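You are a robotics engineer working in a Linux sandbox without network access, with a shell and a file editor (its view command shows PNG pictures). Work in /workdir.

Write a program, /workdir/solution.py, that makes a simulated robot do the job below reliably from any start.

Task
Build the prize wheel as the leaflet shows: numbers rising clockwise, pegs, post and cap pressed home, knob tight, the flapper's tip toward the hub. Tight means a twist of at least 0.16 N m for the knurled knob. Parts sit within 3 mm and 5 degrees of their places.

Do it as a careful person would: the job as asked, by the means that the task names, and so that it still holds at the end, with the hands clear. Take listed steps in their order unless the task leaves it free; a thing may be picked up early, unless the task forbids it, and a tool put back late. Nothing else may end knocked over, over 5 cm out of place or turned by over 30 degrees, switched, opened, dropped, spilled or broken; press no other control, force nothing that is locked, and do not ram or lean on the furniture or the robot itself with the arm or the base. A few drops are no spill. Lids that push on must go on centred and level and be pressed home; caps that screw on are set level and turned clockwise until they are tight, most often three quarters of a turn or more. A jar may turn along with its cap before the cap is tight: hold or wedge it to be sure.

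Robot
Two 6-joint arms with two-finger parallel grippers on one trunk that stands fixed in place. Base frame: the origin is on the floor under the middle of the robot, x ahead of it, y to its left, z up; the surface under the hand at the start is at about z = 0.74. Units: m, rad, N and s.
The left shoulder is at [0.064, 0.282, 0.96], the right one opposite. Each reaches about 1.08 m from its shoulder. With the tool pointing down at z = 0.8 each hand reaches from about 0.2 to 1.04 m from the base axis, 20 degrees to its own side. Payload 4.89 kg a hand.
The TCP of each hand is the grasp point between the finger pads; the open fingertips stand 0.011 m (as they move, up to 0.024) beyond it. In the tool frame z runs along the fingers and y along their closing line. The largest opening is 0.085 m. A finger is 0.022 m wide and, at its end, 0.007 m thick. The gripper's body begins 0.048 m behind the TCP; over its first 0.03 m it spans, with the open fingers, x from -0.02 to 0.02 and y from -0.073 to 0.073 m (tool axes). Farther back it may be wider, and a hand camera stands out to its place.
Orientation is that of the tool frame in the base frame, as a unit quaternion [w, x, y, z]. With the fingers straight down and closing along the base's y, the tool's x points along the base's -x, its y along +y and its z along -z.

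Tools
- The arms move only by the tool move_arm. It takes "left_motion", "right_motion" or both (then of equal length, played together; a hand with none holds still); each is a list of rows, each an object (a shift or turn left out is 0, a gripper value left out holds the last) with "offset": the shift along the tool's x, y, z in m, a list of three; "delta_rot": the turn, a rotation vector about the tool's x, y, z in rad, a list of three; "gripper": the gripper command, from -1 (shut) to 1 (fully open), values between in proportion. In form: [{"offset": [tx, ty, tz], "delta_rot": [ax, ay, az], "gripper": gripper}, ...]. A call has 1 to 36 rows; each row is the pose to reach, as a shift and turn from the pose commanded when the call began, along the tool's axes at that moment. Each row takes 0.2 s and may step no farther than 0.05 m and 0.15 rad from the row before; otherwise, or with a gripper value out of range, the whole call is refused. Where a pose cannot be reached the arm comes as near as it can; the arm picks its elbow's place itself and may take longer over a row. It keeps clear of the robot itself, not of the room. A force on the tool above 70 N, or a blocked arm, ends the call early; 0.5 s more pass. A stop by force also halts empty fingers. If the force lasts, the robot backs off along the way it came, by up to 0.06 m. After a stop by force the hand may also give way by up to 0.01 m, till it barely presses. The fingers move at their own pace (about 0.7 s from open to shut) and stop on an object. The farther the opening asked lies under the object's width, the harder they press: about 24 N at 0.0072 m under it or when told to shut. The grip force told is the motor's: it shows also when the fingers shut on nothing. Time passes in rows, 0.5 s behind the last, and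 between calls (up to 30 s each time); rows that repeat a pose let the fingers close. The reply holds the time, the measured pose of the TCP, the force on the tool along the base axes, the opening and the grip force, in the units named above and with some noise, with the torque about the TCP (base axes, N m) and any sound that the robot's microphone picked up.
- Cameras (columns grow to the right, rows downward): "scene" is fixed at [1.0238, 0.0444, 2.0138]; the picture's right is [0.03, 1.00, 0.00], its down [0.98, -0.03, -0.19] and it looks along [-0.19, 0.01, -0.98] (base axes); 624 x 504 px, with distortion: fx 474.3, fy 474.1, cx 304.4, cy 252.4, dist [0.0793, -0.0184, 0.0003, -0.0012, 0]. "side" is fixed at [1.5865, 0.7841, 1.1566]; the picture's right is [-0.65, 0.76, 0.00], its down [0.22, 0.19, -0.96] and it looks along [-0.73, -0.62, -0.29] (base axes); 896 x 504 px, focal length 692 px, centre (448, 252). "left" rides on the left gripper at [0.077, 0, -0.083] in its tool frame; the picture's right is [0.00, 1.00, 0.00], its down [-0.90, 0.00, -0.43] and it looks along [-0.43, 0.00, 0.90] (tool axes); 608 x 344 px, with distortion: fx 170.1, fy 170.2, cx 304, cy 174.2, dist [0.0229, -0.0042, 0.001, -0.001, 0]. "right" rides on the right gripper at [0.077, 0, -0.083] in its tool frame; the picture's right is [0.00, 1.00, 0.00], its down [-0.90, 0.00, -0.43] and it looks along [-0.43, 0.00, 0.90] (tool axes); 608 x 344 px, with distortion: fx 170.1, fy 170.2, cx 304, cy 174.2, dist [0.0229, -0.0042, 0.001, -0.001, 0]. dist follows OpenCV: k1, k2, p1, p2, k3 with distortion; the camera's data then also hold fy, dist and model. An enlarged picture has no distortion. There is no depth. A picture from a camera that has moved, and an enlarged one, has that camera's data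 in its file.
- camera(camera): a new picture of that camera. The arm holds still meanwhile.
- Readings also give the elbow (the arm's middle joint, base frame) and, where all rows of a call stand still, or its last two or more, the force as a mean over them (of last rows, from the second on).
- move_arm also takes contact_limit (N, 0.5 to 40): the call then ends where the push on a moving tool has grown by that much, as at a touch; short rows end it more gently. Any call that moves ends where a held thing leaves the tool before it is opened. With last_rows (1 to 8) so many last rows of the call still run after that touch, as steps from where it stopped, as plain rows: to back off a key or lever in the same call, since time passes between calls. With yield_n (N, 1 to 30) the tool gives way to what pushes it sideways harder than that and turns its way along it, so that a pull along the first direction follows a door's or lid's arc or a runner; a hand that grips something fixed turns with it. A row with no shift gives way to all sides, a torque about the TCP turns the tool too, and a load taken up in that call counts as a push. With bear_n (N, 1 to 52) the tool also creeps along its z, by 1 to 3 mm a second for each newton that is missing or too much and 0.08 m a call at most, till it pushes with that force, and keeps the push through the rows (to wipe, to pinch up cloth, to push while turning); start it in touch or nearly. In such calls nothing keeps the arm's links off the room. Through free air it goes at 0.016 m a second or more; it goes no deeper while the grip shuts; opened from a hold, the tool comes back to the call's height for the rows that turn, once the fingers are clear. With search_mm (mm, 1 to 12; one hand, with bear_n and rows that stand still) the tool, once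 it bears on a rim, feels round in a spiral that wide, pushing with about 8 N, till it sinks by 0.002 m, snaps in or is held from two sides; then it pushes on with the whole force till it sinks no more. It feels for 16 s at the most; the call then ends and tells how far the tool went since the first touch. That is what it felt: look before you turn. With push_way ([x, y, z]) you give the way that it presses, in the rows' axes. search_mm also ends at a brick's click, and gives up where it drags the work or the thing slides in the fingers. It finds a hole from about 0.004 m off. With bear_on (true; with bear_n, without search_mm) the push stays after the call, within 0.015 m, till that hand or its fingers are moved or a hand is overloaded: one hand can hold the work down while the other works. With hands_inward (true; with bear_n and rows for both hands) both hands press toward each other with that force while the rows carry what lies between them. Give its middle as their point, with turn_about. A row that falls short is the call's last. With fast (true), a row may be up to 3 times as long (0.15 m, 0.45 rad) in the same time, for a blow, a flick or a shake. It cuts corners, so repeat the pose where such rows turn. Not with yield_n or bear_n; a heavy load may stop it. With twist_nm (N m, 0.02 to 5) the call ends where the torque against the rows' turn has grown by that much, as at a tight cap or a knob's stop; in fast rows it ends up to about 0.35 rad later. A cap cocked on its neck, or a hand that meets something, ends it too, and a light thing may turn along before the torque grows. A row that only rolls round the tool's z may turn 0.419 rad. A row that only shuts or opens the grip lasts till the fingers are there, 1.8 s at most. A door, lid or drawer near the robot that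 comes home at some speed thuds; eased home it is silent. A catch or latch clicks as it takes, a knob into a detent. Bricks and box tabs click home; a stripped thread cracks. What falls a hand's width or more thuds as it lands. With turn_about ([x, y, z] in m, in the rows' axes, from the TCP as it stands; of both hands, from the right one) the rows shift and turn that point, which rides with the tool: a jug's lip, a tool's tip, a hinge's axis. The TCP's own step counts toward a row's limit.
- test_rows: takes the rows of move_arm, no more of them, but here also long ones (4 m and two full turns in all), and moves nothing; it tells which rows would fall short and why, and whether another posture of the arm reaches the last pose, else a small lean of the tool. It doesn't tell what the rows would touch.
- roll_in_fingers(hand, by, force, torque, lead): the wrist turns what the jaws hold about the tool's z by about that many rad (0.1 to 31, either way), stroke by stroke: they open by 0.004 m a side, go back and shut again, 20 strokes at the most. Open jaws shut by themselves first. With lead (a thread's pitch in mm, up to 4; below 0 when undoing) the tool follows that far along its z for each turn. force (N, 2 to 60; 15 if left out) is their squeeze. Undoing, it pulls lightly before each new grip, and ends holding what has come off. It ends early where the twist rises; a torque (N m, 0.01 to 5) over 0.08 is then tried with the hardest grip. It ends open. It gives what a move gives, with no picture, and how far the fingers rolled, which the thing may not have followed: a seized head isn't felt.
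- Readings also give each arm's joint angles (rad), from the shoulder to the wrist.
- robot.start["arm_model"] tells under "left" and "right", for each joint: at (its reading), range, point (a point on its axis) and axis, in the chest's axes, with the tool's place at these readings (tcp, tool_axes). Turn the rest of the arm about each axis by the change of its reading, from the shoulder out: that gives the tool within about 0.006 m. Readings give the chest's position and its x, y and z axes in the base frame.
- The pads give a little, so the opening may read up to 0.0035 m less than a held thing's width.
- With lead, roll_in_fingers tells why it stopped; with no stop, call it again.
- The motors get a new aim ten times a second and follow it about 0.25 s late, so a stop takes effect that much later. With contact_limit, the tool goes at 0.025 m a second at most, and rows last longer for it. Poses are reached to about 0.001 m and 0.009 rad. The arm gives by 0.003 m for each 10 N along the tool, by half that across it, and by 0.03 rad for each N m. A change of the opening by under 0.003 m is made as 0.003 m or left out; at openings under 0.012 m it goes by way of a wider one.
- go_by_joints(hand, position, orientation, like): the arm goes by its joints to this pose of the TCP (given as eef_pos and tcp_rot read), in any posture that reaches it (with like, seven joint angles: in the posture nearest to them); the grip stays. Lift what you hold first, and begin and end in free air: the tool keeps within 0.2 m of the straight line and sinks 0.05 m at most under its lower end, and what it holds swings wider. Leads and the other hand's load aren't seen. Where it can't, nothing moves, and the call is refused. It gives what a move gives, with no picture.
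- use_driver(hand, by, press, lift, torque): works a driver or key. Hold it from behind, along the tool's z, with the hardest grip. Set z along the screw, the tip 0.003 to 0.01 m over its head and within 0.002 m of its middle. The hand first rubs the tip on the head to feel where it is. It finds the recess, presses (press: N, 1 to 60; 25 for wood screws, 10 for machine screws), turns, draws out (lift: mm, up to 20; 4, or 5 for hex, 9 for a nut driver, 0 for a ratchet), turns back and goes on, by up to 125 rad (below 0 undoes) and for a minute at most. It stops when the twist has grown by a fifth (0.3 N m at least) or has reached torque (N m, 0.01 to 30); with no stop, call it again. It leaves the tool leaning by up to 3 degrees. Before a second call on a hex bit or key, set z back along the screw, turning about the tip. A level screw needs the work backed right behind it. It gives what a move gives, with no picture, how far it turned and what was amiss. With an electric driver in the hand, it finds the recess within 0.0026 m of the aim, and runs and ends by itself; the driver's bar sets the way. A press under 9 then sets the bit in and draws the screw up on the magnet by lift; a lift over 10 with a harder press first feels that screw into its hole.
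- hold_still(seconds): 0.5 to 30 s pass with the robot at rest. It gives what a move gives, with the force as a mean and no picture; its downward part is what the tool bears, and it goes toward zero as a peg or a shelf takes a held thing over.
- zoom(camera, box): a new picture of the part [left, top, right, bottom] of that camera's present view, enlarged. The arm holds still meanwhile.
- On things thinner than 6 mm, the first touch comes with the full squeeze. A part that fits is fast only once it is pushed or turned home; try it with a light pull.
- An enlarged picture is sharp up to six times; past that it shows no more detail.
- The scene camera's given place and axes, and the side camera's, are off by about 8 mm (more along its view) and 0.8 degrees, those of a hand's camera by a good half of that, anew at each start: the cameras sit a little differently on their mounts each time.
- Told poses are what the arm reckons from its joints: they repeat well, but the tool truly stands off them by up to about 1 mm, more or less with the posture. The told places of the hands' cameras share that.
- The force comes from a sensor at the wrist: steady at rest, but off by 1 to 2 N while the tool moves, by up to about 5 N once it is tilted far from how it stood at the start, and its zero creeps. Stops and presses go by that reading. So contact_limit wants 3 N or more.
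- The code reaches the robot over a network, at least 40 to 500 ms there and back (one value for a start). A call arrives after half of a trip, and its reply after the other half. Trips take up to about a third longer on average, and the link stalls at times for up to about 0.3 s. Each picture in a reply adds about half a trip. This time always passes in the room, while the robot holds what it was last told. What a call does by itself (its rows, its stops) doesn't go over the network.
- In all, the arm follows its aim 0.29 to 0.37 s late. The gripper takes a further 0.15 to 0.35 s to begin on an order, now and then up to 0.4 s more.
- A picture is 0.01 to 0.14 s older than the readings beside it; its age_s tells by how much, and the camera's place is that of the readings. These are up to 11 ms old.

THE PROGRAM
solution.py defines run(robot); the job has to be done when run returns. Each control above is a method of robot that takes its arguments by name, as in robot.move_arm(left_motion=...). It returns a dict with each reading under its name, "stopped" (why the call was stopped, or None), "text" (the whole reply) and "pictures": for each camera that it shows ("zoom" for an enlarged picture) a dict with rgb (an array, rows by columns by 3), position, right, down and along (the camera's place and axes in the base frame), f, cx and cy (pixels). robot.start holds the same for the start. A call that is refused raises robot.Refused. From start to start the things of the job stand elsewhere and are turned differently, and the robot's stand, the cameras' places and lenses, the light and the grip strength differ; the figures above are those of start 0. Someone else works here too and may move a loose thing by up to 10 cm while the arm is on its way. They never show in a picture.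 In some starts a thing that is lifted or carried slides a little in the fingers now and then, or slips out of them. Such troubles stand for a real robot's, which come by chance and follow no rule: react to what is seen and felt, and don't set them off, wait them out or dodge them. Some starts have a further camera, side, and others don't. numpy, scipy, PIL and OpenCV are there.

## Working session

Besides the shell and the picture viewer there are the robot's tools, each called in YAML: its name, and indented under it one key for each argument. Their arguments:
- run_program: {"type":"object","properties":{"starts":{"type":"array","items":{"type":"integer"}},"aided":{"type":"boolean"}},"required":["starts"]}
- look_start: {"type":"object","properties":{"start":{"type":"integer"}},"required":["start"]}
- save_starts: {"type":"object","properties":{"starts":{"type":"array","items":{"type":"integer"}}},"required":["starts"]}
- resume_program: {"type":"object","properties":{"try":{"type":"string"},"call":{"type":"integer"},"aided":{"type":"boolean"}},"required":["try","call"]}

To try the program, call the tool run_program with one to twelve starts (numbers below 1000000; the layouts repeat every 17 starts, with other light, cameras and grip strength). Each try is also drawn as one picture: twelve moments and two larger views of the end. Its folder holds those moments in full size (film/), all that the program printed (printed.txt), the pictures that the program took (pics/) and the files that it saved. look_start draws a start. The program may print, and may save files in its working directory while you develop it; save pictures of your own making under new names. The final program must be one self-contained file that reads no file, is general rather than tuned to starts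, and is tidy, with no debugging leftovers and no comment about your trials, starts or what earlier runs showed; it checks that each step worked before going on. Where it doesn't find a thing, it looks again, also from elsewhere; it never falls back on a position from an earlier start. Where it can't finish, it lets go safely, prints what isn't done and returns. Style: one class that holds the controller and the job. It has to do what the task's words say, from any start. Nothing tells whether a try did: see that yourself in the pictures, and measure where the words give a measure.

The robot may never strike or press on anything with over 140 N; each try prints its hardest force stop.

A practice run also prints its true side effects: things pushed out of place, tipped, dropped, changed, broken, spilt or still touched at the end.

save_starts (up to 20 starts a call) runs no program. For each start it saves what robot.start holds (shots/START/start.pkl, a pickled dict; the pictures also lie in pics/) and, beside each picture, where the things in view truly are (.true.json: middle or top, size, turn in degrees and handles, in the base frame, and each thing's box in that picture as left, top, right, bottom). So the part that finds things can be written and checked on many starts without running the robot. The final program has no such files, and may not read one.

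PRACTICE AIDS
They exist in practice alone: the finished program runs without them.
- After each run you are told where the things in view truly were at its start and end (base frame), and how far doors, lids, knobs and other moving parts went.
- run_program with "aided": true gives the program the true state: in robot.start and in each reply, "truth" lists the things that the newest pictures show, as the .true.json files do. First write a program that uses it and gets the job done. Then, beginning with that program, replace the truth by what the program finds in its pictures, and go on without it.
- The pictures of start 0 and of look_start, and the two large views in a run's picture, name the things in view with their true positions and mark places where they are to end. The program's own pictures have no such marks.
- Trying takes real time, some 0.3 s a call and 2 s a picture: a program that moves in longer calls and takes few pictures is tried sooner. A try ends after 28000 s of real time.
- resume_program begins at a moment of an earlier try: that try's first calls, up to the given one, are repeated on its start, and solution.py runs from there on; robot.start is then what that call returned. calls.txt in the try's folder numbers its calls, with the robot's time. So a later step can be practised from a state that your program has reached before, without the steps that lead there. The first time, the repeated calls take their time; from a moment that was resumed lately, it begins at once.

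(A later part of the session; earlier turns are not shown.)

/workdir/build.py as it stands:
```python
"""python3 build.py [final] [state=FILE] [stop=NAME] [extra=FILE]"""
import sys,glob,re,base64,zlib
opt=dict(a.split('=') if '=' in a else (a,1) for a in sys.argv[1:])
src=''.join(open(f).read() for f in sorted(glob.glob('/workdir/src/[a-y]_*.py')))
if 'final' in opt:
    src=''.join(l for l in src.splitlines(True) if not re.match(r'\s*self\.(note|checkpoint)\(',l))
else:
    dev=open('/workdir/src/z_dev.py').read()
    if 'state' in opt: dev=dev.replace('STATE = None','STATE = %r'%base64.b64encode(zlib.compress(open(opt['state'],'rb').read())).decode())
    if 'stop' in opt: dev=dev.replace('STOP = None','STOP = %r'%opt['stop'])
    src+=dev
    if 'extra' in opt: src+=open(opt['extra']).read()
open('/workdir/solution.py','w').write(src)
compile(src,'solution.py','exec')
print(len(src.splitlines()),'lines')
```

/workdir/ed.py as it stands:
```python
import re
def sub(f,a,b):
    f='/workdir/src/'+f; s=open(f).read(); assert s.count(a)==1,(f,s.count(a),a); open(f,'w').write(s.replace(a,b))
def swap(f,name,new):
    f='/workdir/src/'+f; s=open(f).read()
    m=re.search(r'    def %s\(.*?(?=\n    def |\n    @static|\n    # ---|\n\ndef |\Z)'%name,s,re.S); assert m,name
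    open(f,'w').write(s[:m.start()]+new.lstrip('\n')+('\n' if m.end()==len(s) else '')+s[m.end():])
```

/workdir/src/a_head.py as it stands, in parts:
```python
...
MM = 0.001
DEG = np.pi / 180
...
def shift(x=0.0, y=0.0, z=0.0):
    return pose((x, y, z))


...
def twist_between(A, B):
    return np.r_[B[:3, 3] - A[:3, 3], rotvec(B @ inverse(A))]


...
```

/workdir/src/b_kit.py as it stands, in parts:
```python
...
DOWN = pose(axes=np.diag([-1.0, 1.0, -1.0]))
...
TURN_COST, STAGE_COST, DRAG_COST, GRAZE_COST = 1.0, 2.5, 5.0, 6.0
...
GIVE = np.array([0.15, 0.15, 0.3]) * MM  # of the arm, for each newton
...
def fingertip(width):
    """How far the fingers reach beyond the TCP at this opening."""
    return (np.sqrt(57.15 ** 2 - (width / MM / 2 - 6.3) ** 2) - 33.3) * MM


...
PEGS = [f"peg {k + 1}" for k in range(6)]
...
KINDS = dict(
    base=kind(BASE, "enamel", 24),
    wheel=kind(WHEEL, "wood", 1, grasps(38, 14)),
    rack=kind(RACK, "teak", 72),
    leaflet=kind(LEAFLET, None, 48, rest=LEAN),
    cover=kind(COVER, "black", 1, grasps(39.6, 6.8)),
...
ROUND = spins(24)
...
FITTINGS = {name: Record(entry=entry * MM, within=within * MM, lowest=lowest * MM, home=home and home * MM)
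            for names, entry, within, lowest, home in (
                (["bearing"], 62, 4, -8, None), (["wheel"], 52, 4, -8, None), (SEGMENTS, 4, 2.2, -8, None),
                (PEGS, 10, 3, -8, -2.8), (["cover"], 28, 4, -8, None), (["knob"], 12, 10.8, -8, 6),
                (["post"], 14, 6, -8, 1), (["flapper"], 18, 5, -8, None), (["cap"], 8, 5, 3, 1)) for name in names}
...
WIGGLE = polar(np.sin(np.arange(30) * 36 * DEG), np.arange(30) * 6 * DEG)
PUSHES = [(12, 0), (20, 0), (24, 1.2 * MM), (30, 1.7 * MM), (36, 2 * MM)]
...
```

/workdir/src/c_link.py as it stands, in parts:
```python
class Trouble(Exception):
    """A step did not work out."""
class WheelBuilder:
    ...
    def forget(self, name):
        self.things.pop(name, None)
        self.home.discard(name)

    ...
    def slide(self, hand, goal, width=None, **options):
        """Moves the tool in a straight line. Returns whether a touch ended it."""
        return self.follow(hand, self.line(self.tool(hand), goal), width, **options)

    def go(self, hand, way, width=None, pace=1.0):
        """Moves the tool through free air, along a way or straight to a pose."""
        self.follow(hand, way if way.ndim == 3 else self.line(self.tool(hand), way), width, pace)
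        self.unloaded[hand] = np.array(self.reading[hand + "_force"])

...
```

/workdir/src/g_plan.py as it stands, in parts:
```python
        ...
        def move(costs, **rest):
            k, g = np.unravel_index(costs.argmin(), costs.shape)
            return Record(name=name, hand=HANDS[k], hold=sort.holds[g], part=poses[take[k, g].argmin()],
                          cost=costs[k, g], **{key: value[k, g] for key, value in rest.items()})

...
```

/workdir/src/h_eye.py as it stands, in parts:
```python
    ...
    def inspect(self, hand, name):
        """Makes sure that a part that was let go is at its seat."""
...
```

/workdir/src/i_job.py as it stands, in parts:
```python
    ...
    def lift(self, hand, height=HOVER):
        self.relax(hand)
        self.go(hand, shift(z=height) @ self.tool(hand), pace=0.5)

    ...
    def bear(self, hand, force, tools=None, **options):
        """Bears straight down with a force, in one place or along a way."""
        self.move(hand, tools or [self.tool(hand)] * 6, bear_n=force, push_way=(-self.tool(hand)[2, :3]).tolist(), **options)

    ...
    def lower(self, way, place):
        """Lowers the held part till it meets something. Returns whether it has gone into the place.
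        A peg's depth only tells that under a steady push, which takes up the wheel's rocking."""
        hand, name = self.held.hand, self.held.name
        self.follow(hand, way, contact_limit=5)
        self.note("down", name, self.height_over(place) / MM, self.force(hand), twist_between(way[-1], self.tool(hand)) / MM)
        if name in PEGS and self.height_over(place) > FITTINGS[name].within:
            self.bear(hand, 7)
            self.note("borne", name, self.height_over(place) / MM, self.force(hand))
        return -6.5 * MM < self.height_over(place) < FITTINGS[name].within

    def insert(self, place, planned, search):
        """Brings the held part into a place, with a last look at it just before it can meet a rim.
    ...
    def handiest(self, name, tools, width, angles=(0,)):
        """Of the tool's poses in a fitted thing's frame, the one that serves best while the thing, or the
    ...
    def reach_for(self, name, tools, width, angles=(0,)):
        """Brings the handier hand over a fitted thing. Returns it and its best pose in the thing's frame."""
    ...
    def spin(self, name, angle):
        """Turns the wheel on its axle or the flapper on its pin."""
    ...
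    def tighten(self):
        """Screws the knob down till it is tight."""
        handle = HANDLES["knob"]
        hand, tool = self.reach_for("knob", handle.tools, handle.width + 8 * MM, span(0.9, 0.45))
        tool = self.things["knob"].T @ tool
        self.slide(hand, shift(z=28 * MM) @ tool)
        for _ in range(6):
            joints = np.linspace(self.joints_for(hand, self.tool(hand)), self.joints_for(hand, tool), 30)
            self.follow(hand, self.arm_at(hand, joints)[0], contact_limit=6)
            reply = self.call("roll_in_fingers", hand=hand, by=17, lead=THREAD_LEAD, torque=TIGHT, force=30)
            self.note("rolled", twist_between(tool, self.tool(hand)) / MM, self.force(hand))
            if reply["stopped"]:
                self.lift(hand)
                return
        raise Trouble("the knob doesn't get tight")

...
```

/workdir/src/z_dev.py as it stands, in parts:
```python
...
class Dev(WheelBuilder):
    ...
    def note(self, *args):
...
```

```bash
cd /workdir && cat src/e_fit.py; sed -n 88,118p src/b_kit.py; cat pr.sh; ./pr.sh 042 200 'borne|down peg' | head -120
```

```text
    # ------------------------------------------------------------ fitting shapes to pictures

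    @staticmethod
    def view_of(picture):
        """A picture as a pinhole view with smooth, nearly linear colours."""
        rgb, f = np.asarray(picture["rgb"], np.uint8), float(picture["f"])
        if picture.get("dist") is not None:
            K = np.array([[f, 0, picture["cx"]], [0, picture.get("fy", f), picture["cy"]], [0, 0, 1]])
            rgb = cv2.undistort(rgb, K, np.asarray(picture["dist"], float), None, K * [[1], [f / K[1, 1]], [1]])
        rgb = cv2.GaussianBlur(((rgb.astype(np.float32) + DARK) / 255) ** GAMMA, (0, 0), 0.8)
        axes = Rotation.from_matrix(np.array([picture["right"], picture["down"], picture["along"]]).T)
        told = pose(picture["position"], axes.as_matrix())
        centre = np.array([picture["cx"], picture["cy"] * f / picture.get("fy", f)]) + PIXEL_SHIFT
        return Record(rgb=rgb, told=told, pose=told, f=f, centre=centre, size=np.array(rgb.shape[1::-1]),
                      arms=[], screens=[])

    @staticmethod
    def project(view, points):
        local = (points - view.pose[:3, 3]) @ view.pose[:3, :3]
        return view.centre + view.f * local[..., :2] / np.maximum(local[..., 2:], 1e-3)

    @staticmethod
    def sample(image, pixels):
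        flat = np.asarray(pixels, np.float32).reshape(-1, 2)
        square = np.resize(flat, (len(flat) // 512 + 1, 512, 2))
        values = cv2.remap(image, square, None, cv2.INTER_LINEAR, borderMode=cv2.BORDER_REPLICATE)
        return values.reshape(-1, *image.shape[2:])[:len(flat)].reshape(*pixels.shape[:-1], *image.shape[2:])

    def seen_edges(self, view, body, T):
        """The shape's edge points that the view should show, their pixels and edge normals."""
        eye = view.pose[:3, 3]
        points, tangents = outline_of(body, carry(inverse(T), eye))
        points, tangents = carry(T, points), tangents @ T[:3, :3].T
        pixels = self.project(view, points)
        keep = (pixels > 4).all(1) & (pixels < view.size - 5).all(1)
        keep[keep] = ~hidden(view.screens, points[keep], eye)
        keep[keep] = ~hidden(view.arms, eye + 1.4 * (points[keep] - eye), eye)  # also before the fingers' own edges
        points, pixels = points[keep], pixels[keep]
        along = unit(self.project(view, points + tangents[keep] * 1e-4) - pixels)
        return points, pixels, along[:, ::-1] * (1, -1)

    def edge_rows(self, view, body, T, reach):
        """How a twist of the shape moves its edges, how far the picture's lie off them, and their weights."""
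        points, pixels, normals = self.seen_edges(view, body, T)
        if len(points) < 12:
            return np.zeros((0, 6)), np.zeros(0), np.zeros(0)
        steps = np.arange(-reach - 2, reach + 3)
        line = pixels[:, None] + normals[:, None] * steps[:, None]
        along = normals[:, None, ::-1] * (1, -1)
        profile = sum(self.sample(view.rgb, line + along * k) for k in (-1.5, 0, 1.5))
        profile = profile / profile.mean(1, keepdims=True) @ COLOUR_PLANES.T / GAMMA
        slope = norm(profile[:, 2:] - profile[:, :-2]) / 2
        before, middle, after = slope[:, :-2], slope[:, 1:-1], slope[:, 2:]
        peak = (middle >= before) & (middle > after) & (middle > EDGE_FLOOR)
        merit = peak * np.sqrt(middle) * np.exp(-0.5 * (steps[2:-2] / (0.7 * reach)) ** 2)
        index = np.arange(len(points)), merit.argmax(1)
        a, b, c = before[index], middle[index], after[index]
        miss = steps[2:-2][index[1]] + 0.5 * (a - c) / np.minimum(a - 2 * b + c, -1e-9)
        weight = peak[index] * b / (b + 2 * EDGE_FLOOR)
        local = (points - view.pose[:3, 3]) @ view.pose[:3, :3]
        pull = np.c_[normals, -(normals * local[:, :2]).sum(1) / local[:, 2]] * view.f / local[:, 2:]
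        pull = pull @ view.pose[:3, :3].T
        return np.c_[pull, np.cross(points - T[:3, 3], pull)], np.where(peak[index], miss, 0), weight

    @staticmethod
    def robust_step(rows, miss, weight, amounts, reach):
        """The change of the amounts, each likely within one, that best explains the misses."""
        step = np.zeros(len(amounts))
        for _ in range(4):
            w = weight / (1 + ((miss - rows @ step) / (0.4 * reach)) ** 2)
            step = np.linalg.solve(rows.T @ (rows * w[:, None]) + np.eye(len(step)), rows.T @ (w * miss) - amounts)
        return step

    def refine(self, views, body, T, freedom, reaches=(6, 4, 3, 2, 2)):
        """Fits the shape's pose to the edges. The rows of freedom are the likely twists.

        Returns the pose and how well the pictures bear it out, from 0 to 1."""
        amounts, start, support = np.zeros(len(freedom)), T, 0.0
        for reach in reaches:
            rows, miss, weight = map(np.concatenate, zip(*[self.edge_rows(v, body, T, reach) for v in views]))
            if not len(rows):
                return start, 0.0
            rows = rows @ freedom.T
            step = self.robust_step(rows, miss, weight * min(1, 60 * len(views) / len(rows)), amounts, reach)
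            amounts += step
            T = nudged(start, amounts @ freedom)
            support = float(np.mean(np.minimum(1.5 * weight, 1) * (np.abs(miss - rows @ step) < 1.5)))
        return T, support

    def sweep(self, view, body, T, twists, blur):
        """A few of T's twisted copies: those whose outlines lie on the strongest edges, the best first."""
        points, _, normals = self.seen_edges(view, body, T)
        if len(points) < 12:
            return [T]
        pick = slice(None, None, len(points) // 120 + 1)
        arms, normals = points[pick] - T[:3, 3], normals[pick]
        turns = Rotation.from_rotvec(twists[:, 3:]).as_matrix()
        pixels = self.project(view, arms @ turns.transpose(0, 2, 1) + (T[:3, 3] + twists[:, :3])[:, None])
        smooth = np.log(cv2.GaussianBlur(view.rgb, (0, 0), blur)) @ COLOUR_PLANES.T / GAMMA
        jump = norm(self.sample(smooth, pixels + normals * blur) - self.sample(smooth, pixels - normals * blur))
        merit, best = (jump / (jump + 0.15)).mean(1), []
        while len(best) < 4 and merit.max() > 0:
            best.append(merit.argmax())
            merit[norm(pixels - pixels[best[-1]]).mean(1) < 2.5 * blur] = 0
        return [nudged(T, twists[k]) for k in best] or [T]

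    def contrast(self, view, body, T):
        """How sharply the colour changes across the shape's edges, from 0 to 1."""
        _, pixels, normals = self.seen_edges(view, body, T)
        inner, outer = (np.log(self.sample(view.rgb, pixels + side * normals)) for side in (-1.5, 1.5))
        jump = norm((outer - inner) @ COLOUR_PLANES.T) / GAMMA
        return float((jump / (jump + 0.1)).sum() / max(len(jump), 12))

    def match(self, view, body, T, slide, swing=0.0, steps=8, tries=1):
        """Finds a shape that stands within slide and swing of T, at T's height."""
        scale = view.f / norm(T[:3, 3] - view.pose[:3, 3])
        step = max(slide / steps, 1.5 / scale)
        angles = span(swing, step / norm(body.edges[:, :3]).max())
        twists = grid(span(slide, step), span(slide, step), [0], [0], [0], angles)
        freedom = np.diag([4 * MM, 4 * MM, 0.3 * MM, 0, 0, 0.1 if swing else 0])
        return self.best_fit(view, body, [self.refine([view], body, guess, freedom, (int(1.5 * step * scale) + 1, 4, 3, 2, 2))
                                          for guess in self.sweep(view, body, T, twists, max(0.7 * step * scale, 1.2))[:tries]])

    def best_fit(self, view, body, fits):
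        """Of some poses with their supports, the one that explains the most of a view."""
        return max(fits, key=lambda fit: fit[1] * len(self.seen_edges(view, body, fit[0])[0]) ** 0.5)

    red=((-0.95, 1.35, 0.1), (0.7, 0.65, 0.45)), yellow=((-0.42, 0.14, 1.65), (0.35, 0.15, 0.65)),
    green=((-0.86, -1.45, 0.4), (0.45, 0.65, 0.3)), white=((0.33, -0.05, -0.1), (0.2, 0.07, 0.08)),
    blue=((-0.7, -1.15, -0.77), (0.45, 0.55, 0.35)), orange=((-0.6, 0.6, 1.25), (0.45, 0.2, 0.7)),
    wood=((-0.3, 0.165, 0.45), (0.6, 0.1, 0.3)), brass=((-0.7, 0.16, 1.05), (1.2, 0.2, 0.72)),
    steel=((-0.45, -0.13, -0.19), (1.1, 0.11, 0.12)), black=((-1.35, -0.07, -0.15), (0.8, 0.28, 0.38)),
    enamel=((-1.05, -0.58, 0.0), (0.75, 0.48, 0.22)), teak=((-0.6, 0.25, 0.16), (0.8, 0.15, 0.3)),
    rubber=((-1.4, -0.19, -0.29), (0.85, 0.22, 0.24)))


def grasps(width, low, angles=(0,), tilts=(0, 12, 24, 35, 45), at=(0, 0), askew=0, pad=-8):
    """Tool poses over a resting part. The closing line is level, at one of the angles to the part's
    y; the tool leans about it by a tilt, either way, and the pads end low above the part's foot.
    Leaning pads touch it that far from their middle. Fingers that come askew need a wider span and
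    turn the part square as they close."""
    tip, out = fingertip(width * MM), []
    for angle, tilt in grid(angles, np.union1d(tilts, np.negative(tilts))) * DEG:
        tool = turn(z=angle) @ DOWN @ turn(y=tilt)
        touch = carry(tool, np.array([pad * MM * np.clip(tilt / (15 * DEG), -1, 1), 0, tip - 3 * MM]))
        lowest = carry(tool, np.array([(side * PAD_HALF, 0, tip) for side in (-1, 1)]))[:, 2].min()
        there, tool = shift(*np.array(at) * MM), shift(*-touch[:2], low * MM - lowest) @ tool
        out.append(Record(tool=there @ turn(z=askew * DEG) @ tool, square=there @ tool, width=width * MM, tilt=tilt,
                          span=width * MM + 2 * PAD_HALF * abs(askew) * DEG, rough=False))
    return out


def kind(body, colour, turns=1, holds=(), rough=(), rest=np.eye(4), pulls=range(0, 360, 15), righted=None):
    """A sort of thing. It rests on the table in the pose rest, and turns headings tell it apart.
    The rough grasps only serve to get it out of a tight place, and so do a fingertip's pulls, in these
    directions. A part that is upside down has to be laid down righted before it can be fitted."""
    corners = np.vstack([s.corners for s in body.solids])
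    holds = [Record(**{**vars(hold), "tool": inverse(rest) @ hold.tool, "square": inverse(rest) @ hold.square, "rough": k > 0})
#!/bin/bash
# ./pr.sh RUNDIRPREFIX [width] [regex]
cat runs/$1*/printed.txt | grep -v '^ *$' | grep -v 'stop: stopped in row .* hand): the force on the tool changed' | grep -v '^    \|^  File\|^== checkpoint' | grep -E "${3:-.}" | cut -c1-${2:-200}
[227 393s] down peg 1 3.843 [0.  1.3 1.2] [ 0.44  0.26 11.82  1.1  -0.59  4.06]
[228 395s] borne peg 1 1.167 [-0.3  1.6  7. ]
[246 427s] down peg 6 3.859 [-0.2 -0.6  2. ] [ -0.03  -0.54  11.65  -1.92 -16.67  -4.2 ]
[247 429s] borne peg 6 1.603 [-0.6 -1.3  6.9]
[275 480s] down peg 2 1.913 [0.2 0.3 1.4] [-0.04  0.16  9.91 -0.28  0.16  4.97]
[303 529s] down peg 5 3.202 [0.4 0.6 1.1] [ 0.44 -0.54 11.26 -3.46 -1.81  5.04]
[304 531s] borne peg 5 0.2135 [-0.5  1.2  5.4]
[334 584s] down peg 4 2.902 [-1.1  0.3  2.1] [-0.    0.72 10.84  1.77  3.4   1.34]
[372 659s] down peg 3 2.617 [-0.2 -0.1  1.6] [ -0.07  -0.07  10.4  -10.    -3.4   -5.27]
[228 361s] down peg 2 3.253 [-0.2 -1.1  1.1] [ 0.85  0.43 11.18 -7.48  6.4  -4.67]
[229 363s] borne peg 2 -0.08223 [-0.6 -0.3  6.8]
[248 394s] down peg 4 3.645 [-0.4  1.3  1.7] [ 0.28  0.92 11.4   7.78  9.74  0.63]
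[249 396s] borne peg 4 1.145 [-0.3  0.4  3.2]
[269 431s] down peg 3 2.643 [ 0.  -0.3  0.9] [-0.38 -0.04 10.55 -6.3   8.8  -0.04]
[295 479s] down peg 6 3.447 [0.7 1.2 1. ] [ 0.62  0.58 11.32  7.5   2.89 -5.85]
[296 481s] borne peg 6 0.9451 [1.4 3.6 2.9]
[336 557s] down peg 1 9.348 [-0.9  0.1  0.4] [ 0.4   0.12 17.31  0.47 -3.95 -3.53]
[337 559s] borne peg 1 3.127 [-0.7  1.9  4.1]
[344 567s] down peg 1 2.413 [-0.5  0.   1.8] [ 0.3  -0.2  10.34 -3.55 -0.69 -0.03]
[372 621s] down peg 5 3.194 [-1.3  1.3  2.2] [ 0.21  0.46 11.08  4.19  3.16 -0.69]
[373 623s] borne peg 5 0.394 [-0.1  1.2  3.1]
[249 415s] down peg 5 3.516 [0.2 0.7 1.5] [-0.19  0.04 11.46  3.38 -1.28  1.99]
[250 417s] borne peg 5 -0.1897 [0.  0.8 8.8]
[278 466s] down peg 3 2.748 [ 0.2 -0.1  1.3] [ 0.24 -0.27 10.72 -2.54  2.24 -1.5 ]
[305 520s] down peg 1 2.85 [0.4 0.2 1.3] [ 0.52  0.16 10.63 11.01  0.24  0.63]
[333 574s] down peg 4 2.324 [-0.5 -0.4  1.4] [-0.24 -0.23 10.15 -7.96  5.87 -5.37]
[360 623s] down peg 2 3.237 [ 0.4 -0.4  1.2] [ 0.77  0.3  11.16 -3.39 -1.03  3.12]
[361 625s] borne peg 2 0.4388 [-0.4 -1.   7.1]
[403 696s] down peg 6 2.666 [0.  0.7 2. ] [ 0.01  0.07 10.58  0.94 -6.65  4.27]
[263 474s] down peg 6 2.585 [0.5 0.2 1.6] [ 0.9  -0.38 10.53  5.37  3.5  -0.6 ]
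[279 504s] down peg 3 3.214 [0.  0.3 1.9] [ 0.36  0.   11.2  -0.19 -1.04  0.03]
[280 506s] borne peg 3 0.4736 [ 0.1 -0.6  7.2]
[298 541s] down peg 5 2.944 [0.5 0.  1.5] [-0.21 -0.31 10.7  -9.74 -3.68 -1.91]
[326 597s] down peg 1 2.287 [-0.8  0.6  2.3] [ 0.69 -0.31 10.13  7.76  7.24 -2.82]
[362 666s] down peg 2 3.122 [0.  0.4 1.8] [ 0.32 -0.4  10.99 -4.49 -7.05  4.11]
[363 668s] borne peg 2 0.259 [0.1 0.3 5.7]
[392 727s] down peg 4 3.423 [0.4 0.5 1.9] [ 0.32 -0.34 11.28 13.75 10.71 -1.69]
[393 729s] borne peg 4 0.9551 [0.6 0.9 5.4]
[242 480s] down peg 4 4.051 [ 0.3 -0.5  1. ] [-0.32  0.38 12.01  2.27 -5.66  3.72]
[243 482s] borne peg 4 0.431 [ 0.1 -0.5  7.9]
[261 517s] down peg 5 2.251 [-0.5  0.   1.7] [-0.39  0.38 10.02 10.28 -2.73  0.04]
[277 550s] down peg 1 2.965 [-1.1 -0.7  1.5] [-0.27 -0.23 10.93 -1.55  0.15  5.4 ]
[295 588s] down peg 2 2.84 [-0.1  0.6  2.2] [-0.11 -0.07 10.73  4.27 -8.99 -0.19]
[332 666s] down peg 6 4.251 [ 1.2 -0.8  0.7] [ 0.35  0.41 12.3   2.38 -0.62  2.38]
[333 668s] borne peg 6 1.15 [0.  0.1 6.7]
[363 733s] down peg 3 3.131 [-0.1  0.7  2. ] [-0.25  0.7  11.    9.44 -9.21 -3.9 ]
[364 735s] borne peg 3 0.3002 [-0.8  0.4  6.5]
[211 362s] down peg 3 2.94 [ 0.1 -0.7  1.1] [-0.04 -0.65 10.92 -0.79 -0.18 -0.32]
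[228 392s] down peg 4 3.075 [0.1 1.  1.7] [ 0.49  0.13 10.93  7.   -1.95 -1.57]
[229 394s] borne peg 4 0.3577 [-0.7  1.1  8.7]
[248 425s] down peg 2 2.3 [ 0.7 -0.1  1.3] [ 0.34 -0.44 10.28 -0.92 -0.22  1.41]
[265 455s] down peg 5 2.412 [ 1.3 -1.   1.4] [ 0.67 -0.07 10.39 -0.99  5.07 -2.22]
[292 505s] down peg 6 3.679 [0.5 0.3 1.3] [ 0.11  0.2  11.55  5.03 -1.79  2.17]
[293 507s] borne peg 6 1.17 [-0.3  0.   8.3]
[323 562s] down peg 1 2.026 [-0.6 -0.3  1.8] [ 0.02  0.09  9.9  -5.36 -3.31 -0.79]
[211 365s] down peg 1 3.229 [-0.1  0.2  1.4] [ 0.21  0.16 11.11 -4.33 -3.33 -1.  ]
[212 367s] borne peg 1 0.5665 [-0.3  0.   5.9]
[230 397s] down peg 2 3.215 [0.6 0.7 1. ] [-0.    0.15 10.99  9.95 -3.06 -0.81]
[231 399s] borne peg 2 0.784 [0.5 0.5 6.5]
[308 527s] down peg 3 2.943 [ 0.5 -0.3  1.7] [ 0.56 -0.13 10.89 -1.14 -9.73 -0.53]
[326 560s] down peg 4 5.207 [-1.2  1.6  1.8] [ 0.03  0.99 13.1   4.18  6.18 -0.67]
[327 562s] borne peg 4 2.152 [-2.7  2.5  4.8]
[394 681s] down peg 5 3.426 [-0.4 -0.6  1.1] [ 0.16 -0.13 11.45 -0.26  2.42  1.32]
[395 683s] borne peg 5 0.2079 [-0.5 -0.4  5.3]
[423 727s] down peg 6 3.053 [-0.5  0.1  1.6] [ 0.26  0.48 11.    2.94  0.09 -4.71]
[424 729s] borne peg 6 0.6913 [-0.5  0.1  6. ]
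[286 484s] down peg 2 3.934 [-0.2  0.   1.7] [-0.14  0.09 11.92  0.29 -1.68 -4.27]
[287 486s] borne peg 2 1.128 [-0.3  0.1  6.7]
[305 518s] down peg 3 3.34 [ 0.4 -0.6  1.1] [ 0.62  0.26 11.25  1.27 -5.44  1.89]
[306 520s] borne peg 3 0.2401 [ 0.3 -1.6  7.5]
[324 549s] down peg 1 2.987 [-0.1  1.   1.3] [ 0.01  0.95 10.94  0.57  3.   -2.38]
[363 612s] down peg 4 4.244 [-0.2 -1.2  2.5] [ 0.27 -0.09 12.2  -3.06  7.23  0.31]
[364 614s] borne peg 4 1.236 [-0.5 -0.8  6.2]
[393 667s] down peg 6 3.708 [1.5 1.2 1.8] [ 0.68 -0.22 11.6   4.14 -3.24 -1.3 ]
[394 669s] borne peg 6 0.9108 [0.9 0.4 7.9]
[424 725s] down peg 5 2.572 [ 0.2 -0.2  2.6] [-0.08 -0.87 10.36 -9.86 -3.81 -3.66]
[333 588s] down peg 3 2.53 [ 1.2 -1.3  0.3] [ 0.32  0.08 10.44 -1.23 -7.34  5.94]
[350 617s] down peg 2 3.86 [-0.6 -1.   1.1] [ 0.61  0.09 11.7  -9.54  3.21  1.39]
[351 619s] borne peg 2 0.5312 [-1.  -0.9  7.8]
[369 652s] down peg 4 4.059 [0.9 1.4 2.3] [ 1.03  0.36 12.04  0.51 -0.72  3.29]
[370 654s] borne peg 4 0.8635 [0.6 0.8 5.5]
[387 684s] down peg 5 3.135 [0.  0.9 0.6] [ -0.59  -0.03  10.95   2.54 -12.12  -1.6 ]
[388 686s] borne peg 5 -0.241 [-1.3  0.8  8.7]
[418 740s] down peg 6 2.656 [-0.1  0.5  1.6] [ 0.44  0.45 10.44  8.96  4.94  3.06]
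[456 817s] down peg 1 2.469 [0.2 0.4 2.2] [ 0.37  0.35 10.37 -7.48  2.53  1.75]
[295 407s] down peg 5 2.838 [0.8 1.1 0.6] [ 0.73  0.75 10.79 -5.13 -0.87  0.82]
[311 435s] down peg 1 2.313 [-0.8  0.8  2.2] [-0.12  1.   10.13  8.53  4.1  -1.04]
[337 487s] down peg 4 2.072 [0.6 0.1 0. ] [-0.86  0.32  9.97  4.58 -3.5  -1.8 ]
[389 562s] down peg 2 4.625 [-0.3 -1.3  1.5] [ -0.17  -0.18  12.49 -13.93  -2.32   3.76]
[390 564s] borne peg 2 0.3008 [-0.3 -0.8  5.5]
[436 643s] down peg 3 2.214 [ 0.8 -0.9  1.6] [-0.18 -0.63 10.21 -0.21 -0.52 -0.56]
[465 700s] down peg 6 3.323 [-0.5 -0.2  0.9] [-0.8  -0.09 11.08 11.15  4.59 -6.33]
[466 702s] borne peg 6 0.8146 [-1.  -0.8  6.1]
[185 283s] down peg 2 2.632 [0.7 0.5 0.8] [ 0.87 -0.2  10.56  9.45  4.13  2.22]
[201 309s] down peg 3 2.453 [ 0.7 -0.1  2. ] [ 0.16 -0.24 10.3  -5.67 -3.7  -0.87]
[217 337s] down peg 1 3.248 [0.6 0.3 1.3] [ 0.89 -0.05 11.28  0.27  5.06  2.04]
[218 338s] borne peg 1 0.3809 [ 0.  -0.3  8.4]
[268 416s] down peg 4 3.552 [ 0.3 -0.3  0.7] [-0.19  0.46 11.4  -3.95 -7.22 -1.32]
[269 418s] borne peg 4 0.1255 [-0.2 -0.1  6.9]
[301 474s] down peg 6 2.578 [-0.6  0.5  2.5] [-0.02  1.07 10.45 -6.7  -1.05 -4.7 ]
[330 518s] down peg 5 3.085 [0.  0.7 2. ] [ 0.45  0.44 10.95  3.81 10.26  2.97]
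[331 520s] borne peg 5 0.5676 [-1.1  0.8  6.9]
[227 435s] down peg 3 3.627 [-0.5 -0.2  1.6] [ 0.2  -0.3  11.54 -1.15 -5.47 -1.78]
[228 437s] borne peg 3 0.9999 [-0.2 -0.5  3. ]
[245 471s] down peg 4 2.919 [0.2 1.  1. ] [ 0.76 -0.25 10.85  8.19  3.81  8.13]
[262 504s] down peg 5 5.04 [-0.1 -0.2  2. ] [ 0.45  1.09 12.92 -4.78 -3.47  5.71]
[263 506s] borne peg 5 2.721 [ 0.7 -0.8  2.9]
[295 572s] down peg 1 4.199 [0.1 0.4 1.4] [ 0.44 -0.29 12.2  -0.58 -1.21 -3.83]
[296 574s] borne peg 1 1.6 [-0.4  0.4  5.8]
[326 632s] down peg 2 5.005 [ 0.5 -1.1  2.8] [  0.09  -0.01  12.83 -11.33  11.82  -1.36]
[327 634s] borne peg 2 4.937 [ 0.  -1.3  3.4]
[335 647s] down peg 2 5.103 [ 1.1 -1.1  3.1] [-0.7  -0.14 13.08 -1.96  3.1  -5.84]
[336 649s] borne peg 2 5.055 [ 0.2 -0.4  3.5]
[341 666s] down peg 2 -2.413 [ 0.4 -0.9  2.9] [ 0.1   0.    5.56 -1.3   1.03 -0.9 ]
[367 715s] down peg 6 3.083 [-1.   0.2  2.4] [ 0.29 -0.25 10.99 -4.53 -3.8  -2.36]
[368 717s] borne peg 6 0.4754 [-0.7 -0.2  3.8]
[482 894s] down peg 5 3.697 [0.5 0.8 1.2] [ 0.75  0.63 11.58  7.65  5.76  1.22]
[483 896s] borne peg 5 1.073 [-0.3 -0.1  6.5]
```

```bash
cd /workdir && cat runs/0[34]*/printed.txt | grep -A1 -B1 'rolled' | grep 'stop:' | sed 's/[0-9.]\+/N/g' | sort | uniq -c | sort -rn | head; ./pr.sh 042 220 'rolled|pressed knob' | head -40; ls runs | tail -14; grep -n 'roll_in' runs/042*193*/calls.txt | cut -c1-600
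```

```text
     21    stop: the twist at the wrist rose to the torque asked for
[578 1010s] rolled [    0.63     0.03    -2.41    -1.19    -9.04 -1299.43] [ 0.   0.  -0.3]
[580 1080s] rolled [    0.83    -0.37    -1.61     7.99    14.25 -1289.41] [ 0.   0.1 -0.7]
[582 1102s] rolled [    0.33     0.23    -0.41    -5.99    -1.16 -2646.42] [-0.5 -0.3 -0.4]
[590 1112s] pressed knob 6 False [ 0.13 -0.47  4.76  3.54 -5.24 -1.25] [-1.  -0.7  5.8]
[579 972s] rolled [   -0.81     0.44    -1.61    -6.42    11.16 -1290.95] [-0.3 -0.3 -0.5]
[581 1045s] rolled [   -0.61     0.04    -3.11   -18.13    14.31 -1286.7 ] [-0.3  0.3 -0.7]
[583 1076s] rolled [  -0.41    0.04   -0.21    1.75    1.01 -501.39] [-0.5 -0.1  0. ]
[591 1086s] pressed knob 6 False [ 0.19 -0.06  4.56  2.45 -1.42 -4.98] [-0.5 -0.3  4.7]
[582 987s] rolled [  -0.03   -0.06   -1.83   -3.26  -12.29 2985.83] [ 0.  -0.3 -0.3]
[585 1065s] rolled [    0.37     0.14    -1.23   -13.76   -10.47 -1284.27] [ 0.1 -0.1 -0.9]
[587 1098s] rolled [   0.37    0.04   -0.43   -1.77   -1.02 -703.99] [ 0.1  0.  -0.4]
[595 1107s] pressed knob 6 False [-0.03  0.14  4.54 -1.98 -0.27  0.51] [-1.  -0.7  5.6]
[578 1050s] rolled [   -0.27     0.56    -1.45     2.64     4.   -1292.53] [-0.5 -0.2 -0.2]
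[580 1123s] rolled [    0.13     0.46    -2.65   -17.29    -0.08 -1284.56] [-0.5 -0.1 -0.2]
[582 1154s] rolled [   0.13    0.46   -0.25   -1.76   -1.02 -665.79] [-0.5  0.2  0.2]
[590 1164s] pressed knob 6 False [-0.77 -0.44  4.02  7.93  1.05  4.18] [-1.6 -0.4  5.4]
[545 1094s] rolled [   -0.18     1.05    -2.29   -12.6    -19.   -1285.7 ] [-0.5 -0.3 -0.7]
[547 1166s] rolled [   -0.38     0.55    -1.89    15.45    -2.26 -1290.19] [-0.5  0.  -0.4]
[549 1197s] rolled [  -0.08    0.65   -0.69    5.23    6.85 -597.92] [-0.3 -0.1 -0.5]
[557 1209s] pressed knob 6 False [ 0.02  0.15  3.88  3.97 -0.51 -1.34] [-1.4  0.   5.2]
[509 887s] rolled [   -0.03    -0.18    -2.86     2.24   -17.01 -1279.84] [ 0.9 -0.1 -0.3]
[511 959s] rolled [    0.07    -0.08    -3.76     5.25     9.34 -1281.6 ] [ 0.6  0.5 -0.2]
[513 990s] rolled [  -0.13    0.02   -0.16    2.27   -1.74 -577.35] [ 0.4  0.5 -0.4]
[521 1000s] pressed knob 6 False [-0.23  0.12  4.3  -3.97  0.52 -3.41] [-1.2  0.1  6.2]
[698 1209s] rolled [    0.18    -0.19    -2.12     1.5     19.7  -1276.98] [-0.3  0.1 -0.5]
[700 1281s] rolled [    0.38    -0.59    -2.02    -3.04    18.19 -1285.19] [-0.2  0.1 -0.6]
[702 1303s] rolled [    0.08    -0.29    -1.12    -0.      -0.   -2889.13] [-0.6  0.1 -0.4]
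[710 1312s] pressed knob 6 False [-0.02  0.71  4.44  0.37 -2.8  -2.14] [-1.6 -0.5  5.6]
[610 1062s] rolled [   -0.11     0.4     -3.73    -4.24    -9.86 -1290.19] [ 0.1 -0.3 -0.2]
[612 1133s] rolled [    0.99     0.5     -3.43   -15.69   -11.47 -1288.18] [-0.3 -0.6  0. ]
[614 1164s] rolled [   0.59    0.5    -0.53    2.03   -3.54 -689.83] [-0.6 -0.9 -0.4]
[622 1174s] pressed knob 6 False [-0.01 -0.    3.44 -2.49  3.71 -3.41] [-1.8 -0.9  6.5]
[624 1128s] rolled [    0.34    -0.82    -3.17     5.11   -21.79 -1284.38] [-0.3 -0.2 -0.5]
[626 1198s] rolled [   -0.36    -1.02    -1.97    18.61    10.7  -1290.58] [-0.2  0.  -0.6]
[628 1230s] rolled [  -0.16   -0.92   -0.97    5.27    3.03 -577.71] [-0.3  0.2  0. ]
[636 1240s] pressed knob 6 False [ 0.14  0.28  3.89  2.06 -7.73  1.67] [-1.  -0.3  5.9]
[700 1096s] rolled [   -0.01    -0.14    -2.57    10.22   -11.6  -1283.14] [-0.5  0.7  0.2]
[702 1168s] rolled [    0.39    -0.64    -3.27    13.32    -2.53 -1283.14] [-0.5  0.1  0.2]
[704 1200s] rolled [   0.09   -0.14   -0.67    4.04    0.54 -662.58] [ 0.  -0.1  1.3]
[712 1210s] pressed knob 6 False [-0.01  0.06  4.5  -5.8   1.53  1.55] [-1.7  1.3  6.5]
040_start173
041_start173
042_start172
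042_start178
042_start180
042_start181
042_start182
042_start183
042_start184
042_start185
042_start186
042_start188
042_start190
042_start193
588:588 1139.1 s roll_in_fingers
590:590 1209.3 s roll_in_fingers
592:592 1230.6 s roll_in_fingers
```

```bash
cd /workdir && cp -r src old/src_0810 && cat > /tmp/e1.py <<'EOF'
import sys; sys.path.insert(0,'/workdir')
from ed import *
sub('i_job.py','''            if reply["stopped"]:
                self.lift(hand)''','''            if "rose to the torque" in str(reply["stopped"]):
                self.lift(hand)''')
sub('i_job.py','''            self.bear(hand, 7)
''','''            self.bear(hand, 7, [self.tool(hand)] * 10)
''')
sub('b_kit.py','(PEGS, 10, 3, -8, -2.8)','(PEGS, 10, 2.3, -8, -2.8)')
swap('i_job.py','secure','''    def press(self, hand, name, tool, pushes):
        """Sets the shut fingertips on a part and pushes ever harder. It is home once it snaps, or if it ends
        low enough under them. Returns whether it was so before they let up."""
        self.focus = name
        self.go(hand, shift(z=14 * MM) @ tool)
        if not self.slide(hand, shift(z=-10 * MM) @ tool, contact_limit=5):
            self.forget(name)
            raise Trouble(f"the fingertips missed the {name}")
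        self.note("touched", name, twist_between(tool, self.tool(hand)) / MM, self.force(hand))
        for force, reach in pushes:
            self.move(hand, [shift(*self.force(hand) * GIVE * (1, 1, 0)) @ self.tool(hand)])
            strokes = [shift(*reach * at) @ self.tool(hand) for at in WIGGLE if reach]
            self.bear(hand, force, [self.tool(hand)] * 3 + strokes + [self.tool(hand)] * 3)
            self.note("pressed", name, force, name in self.home, twist_between(tool, self.tool(hand)) / MM, self.force(hand))
            if name in self.home:
                break
        if self.tool(hand)[2, 3] - tool[2, 3] < FITTINGS[name].home:
            self.home.add(name)
        in_time = name in self.home
        self.lift(hand, 40 * MM)
        return in_time

    def secure(self, name):
        """Presses or screws a part home."""
        tops = ROUND @ shift(z=KINDS[name].corners[:, 2].max()) @ DOWN @ shift(z=-fingertip(0))
        if name == "knob":
            self.tighten()
        elif name in PEGS and self.handiest(name, tops, 0)[0] > 2 * TURN_COST:
            angles = np.array([-90, -60, -30, 30, 60, 90]) * DEG
            self.spin("wheel", min(angles, key=lambda angle: self.handiest(name, tops, 0, [angle])[0] + 0.1 * abs(angle)))
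        hand, tool = self.reach_for(name, tops, 0)
        tool = self.things[name].T @ tool
        if not self.press(hand, name, tool, [(6, 0)] if name == "knob" else PUSHES) and name in self.home:
            self.press(hand, name, tool, PUSHES[1:])
        self.inspect(hand, name)
        if name not in self.home:
            raise Trouble(f"the {name} doesn't go home")
''')
EOF
python3 /tmp/e1.py && diff old/src_0810/i_job.py src/i_job.py; python3 build.py
```

```text
128c128
<             self.bear(hand, 7)
---
>             self.bear(hand, 7, [self.tool(hand)] * 10)
225c225
<             if reply["stopped"]:
---
>             if "rose to the torque" in str(reply["stopped"]):
230,239c230,233
<     def secure(self, name):
<         """Presses or screws a part home. It is home once it snaps, or if it ends low enough under the fingertips."""
<         tops = ROUND @ shift(z=KINDS[name].corners[:, 2].max()) @ DOWN @ shift(z=-fingertip(0))
<         if name == "knob":
<             self.tighten()
<         elif name in PEGS and self.handiest(name, tops, 0)[0] > 2 * TURN_COST:
<             angles = np.array([-90, -60, -30, 30, 60, 90]) * DEG
<             self.spin("wheel", min(angles, key=lambda angle: self.handiest(name, tops, 0, [angle])[0] + 0.1 * abs(angle)))
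<         hand, tool = self.reach_for(name, tops, 0)
<         tool, self.focus = self.things[name].T @ tool, name
---
>     def press(self, hand, name, tool, pushes):
>         """Sets the shut fingertips on a part and pushes ever harder. It is home once it snaps, or if it ends
>         low enough under them. Returns whether it was so before they let up."""
>         self.focus = name
245c239
<         for force, reach in [(6, 0)] if name == "knob" else PUSHES:
---
>         for force, reach in pushes:
253a248
>         in_time = name in self.home
254a250,263
>         return in_time
> 
>     def secure(self, name):
>         """Presses or screws a part home."""
>         tops = ROUND @ shift(z=KINDS[name].corners[:, 2].max()) @ DOWN @ shift(z=-fingertip(0))
>         if name == "knob":
>             self.tighten()
>         elif name in PEGS and self.handiest(name, tops, 0)[0] > 2 * TURN_COST:
>             angles = np.array([-90, -60, -30, 30, 60, 90]) * DEG
>             self.spin("wheel", min(angles, key=lambda angle: self.handiest(name, tops, 0, [angle])[0] + 0.1 * abs(angle)))
>         hand, tool = self.reach_for(name, tops, 0)
>         tool = self.things[name].T @ tool
>         if not self.press(hand, name, tool, [(6, 0)] if name == "knob" else PUSHES) and name in self.home:
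>             self.press(hand, name, tool, PUSHES[1:])
1928 lines
```

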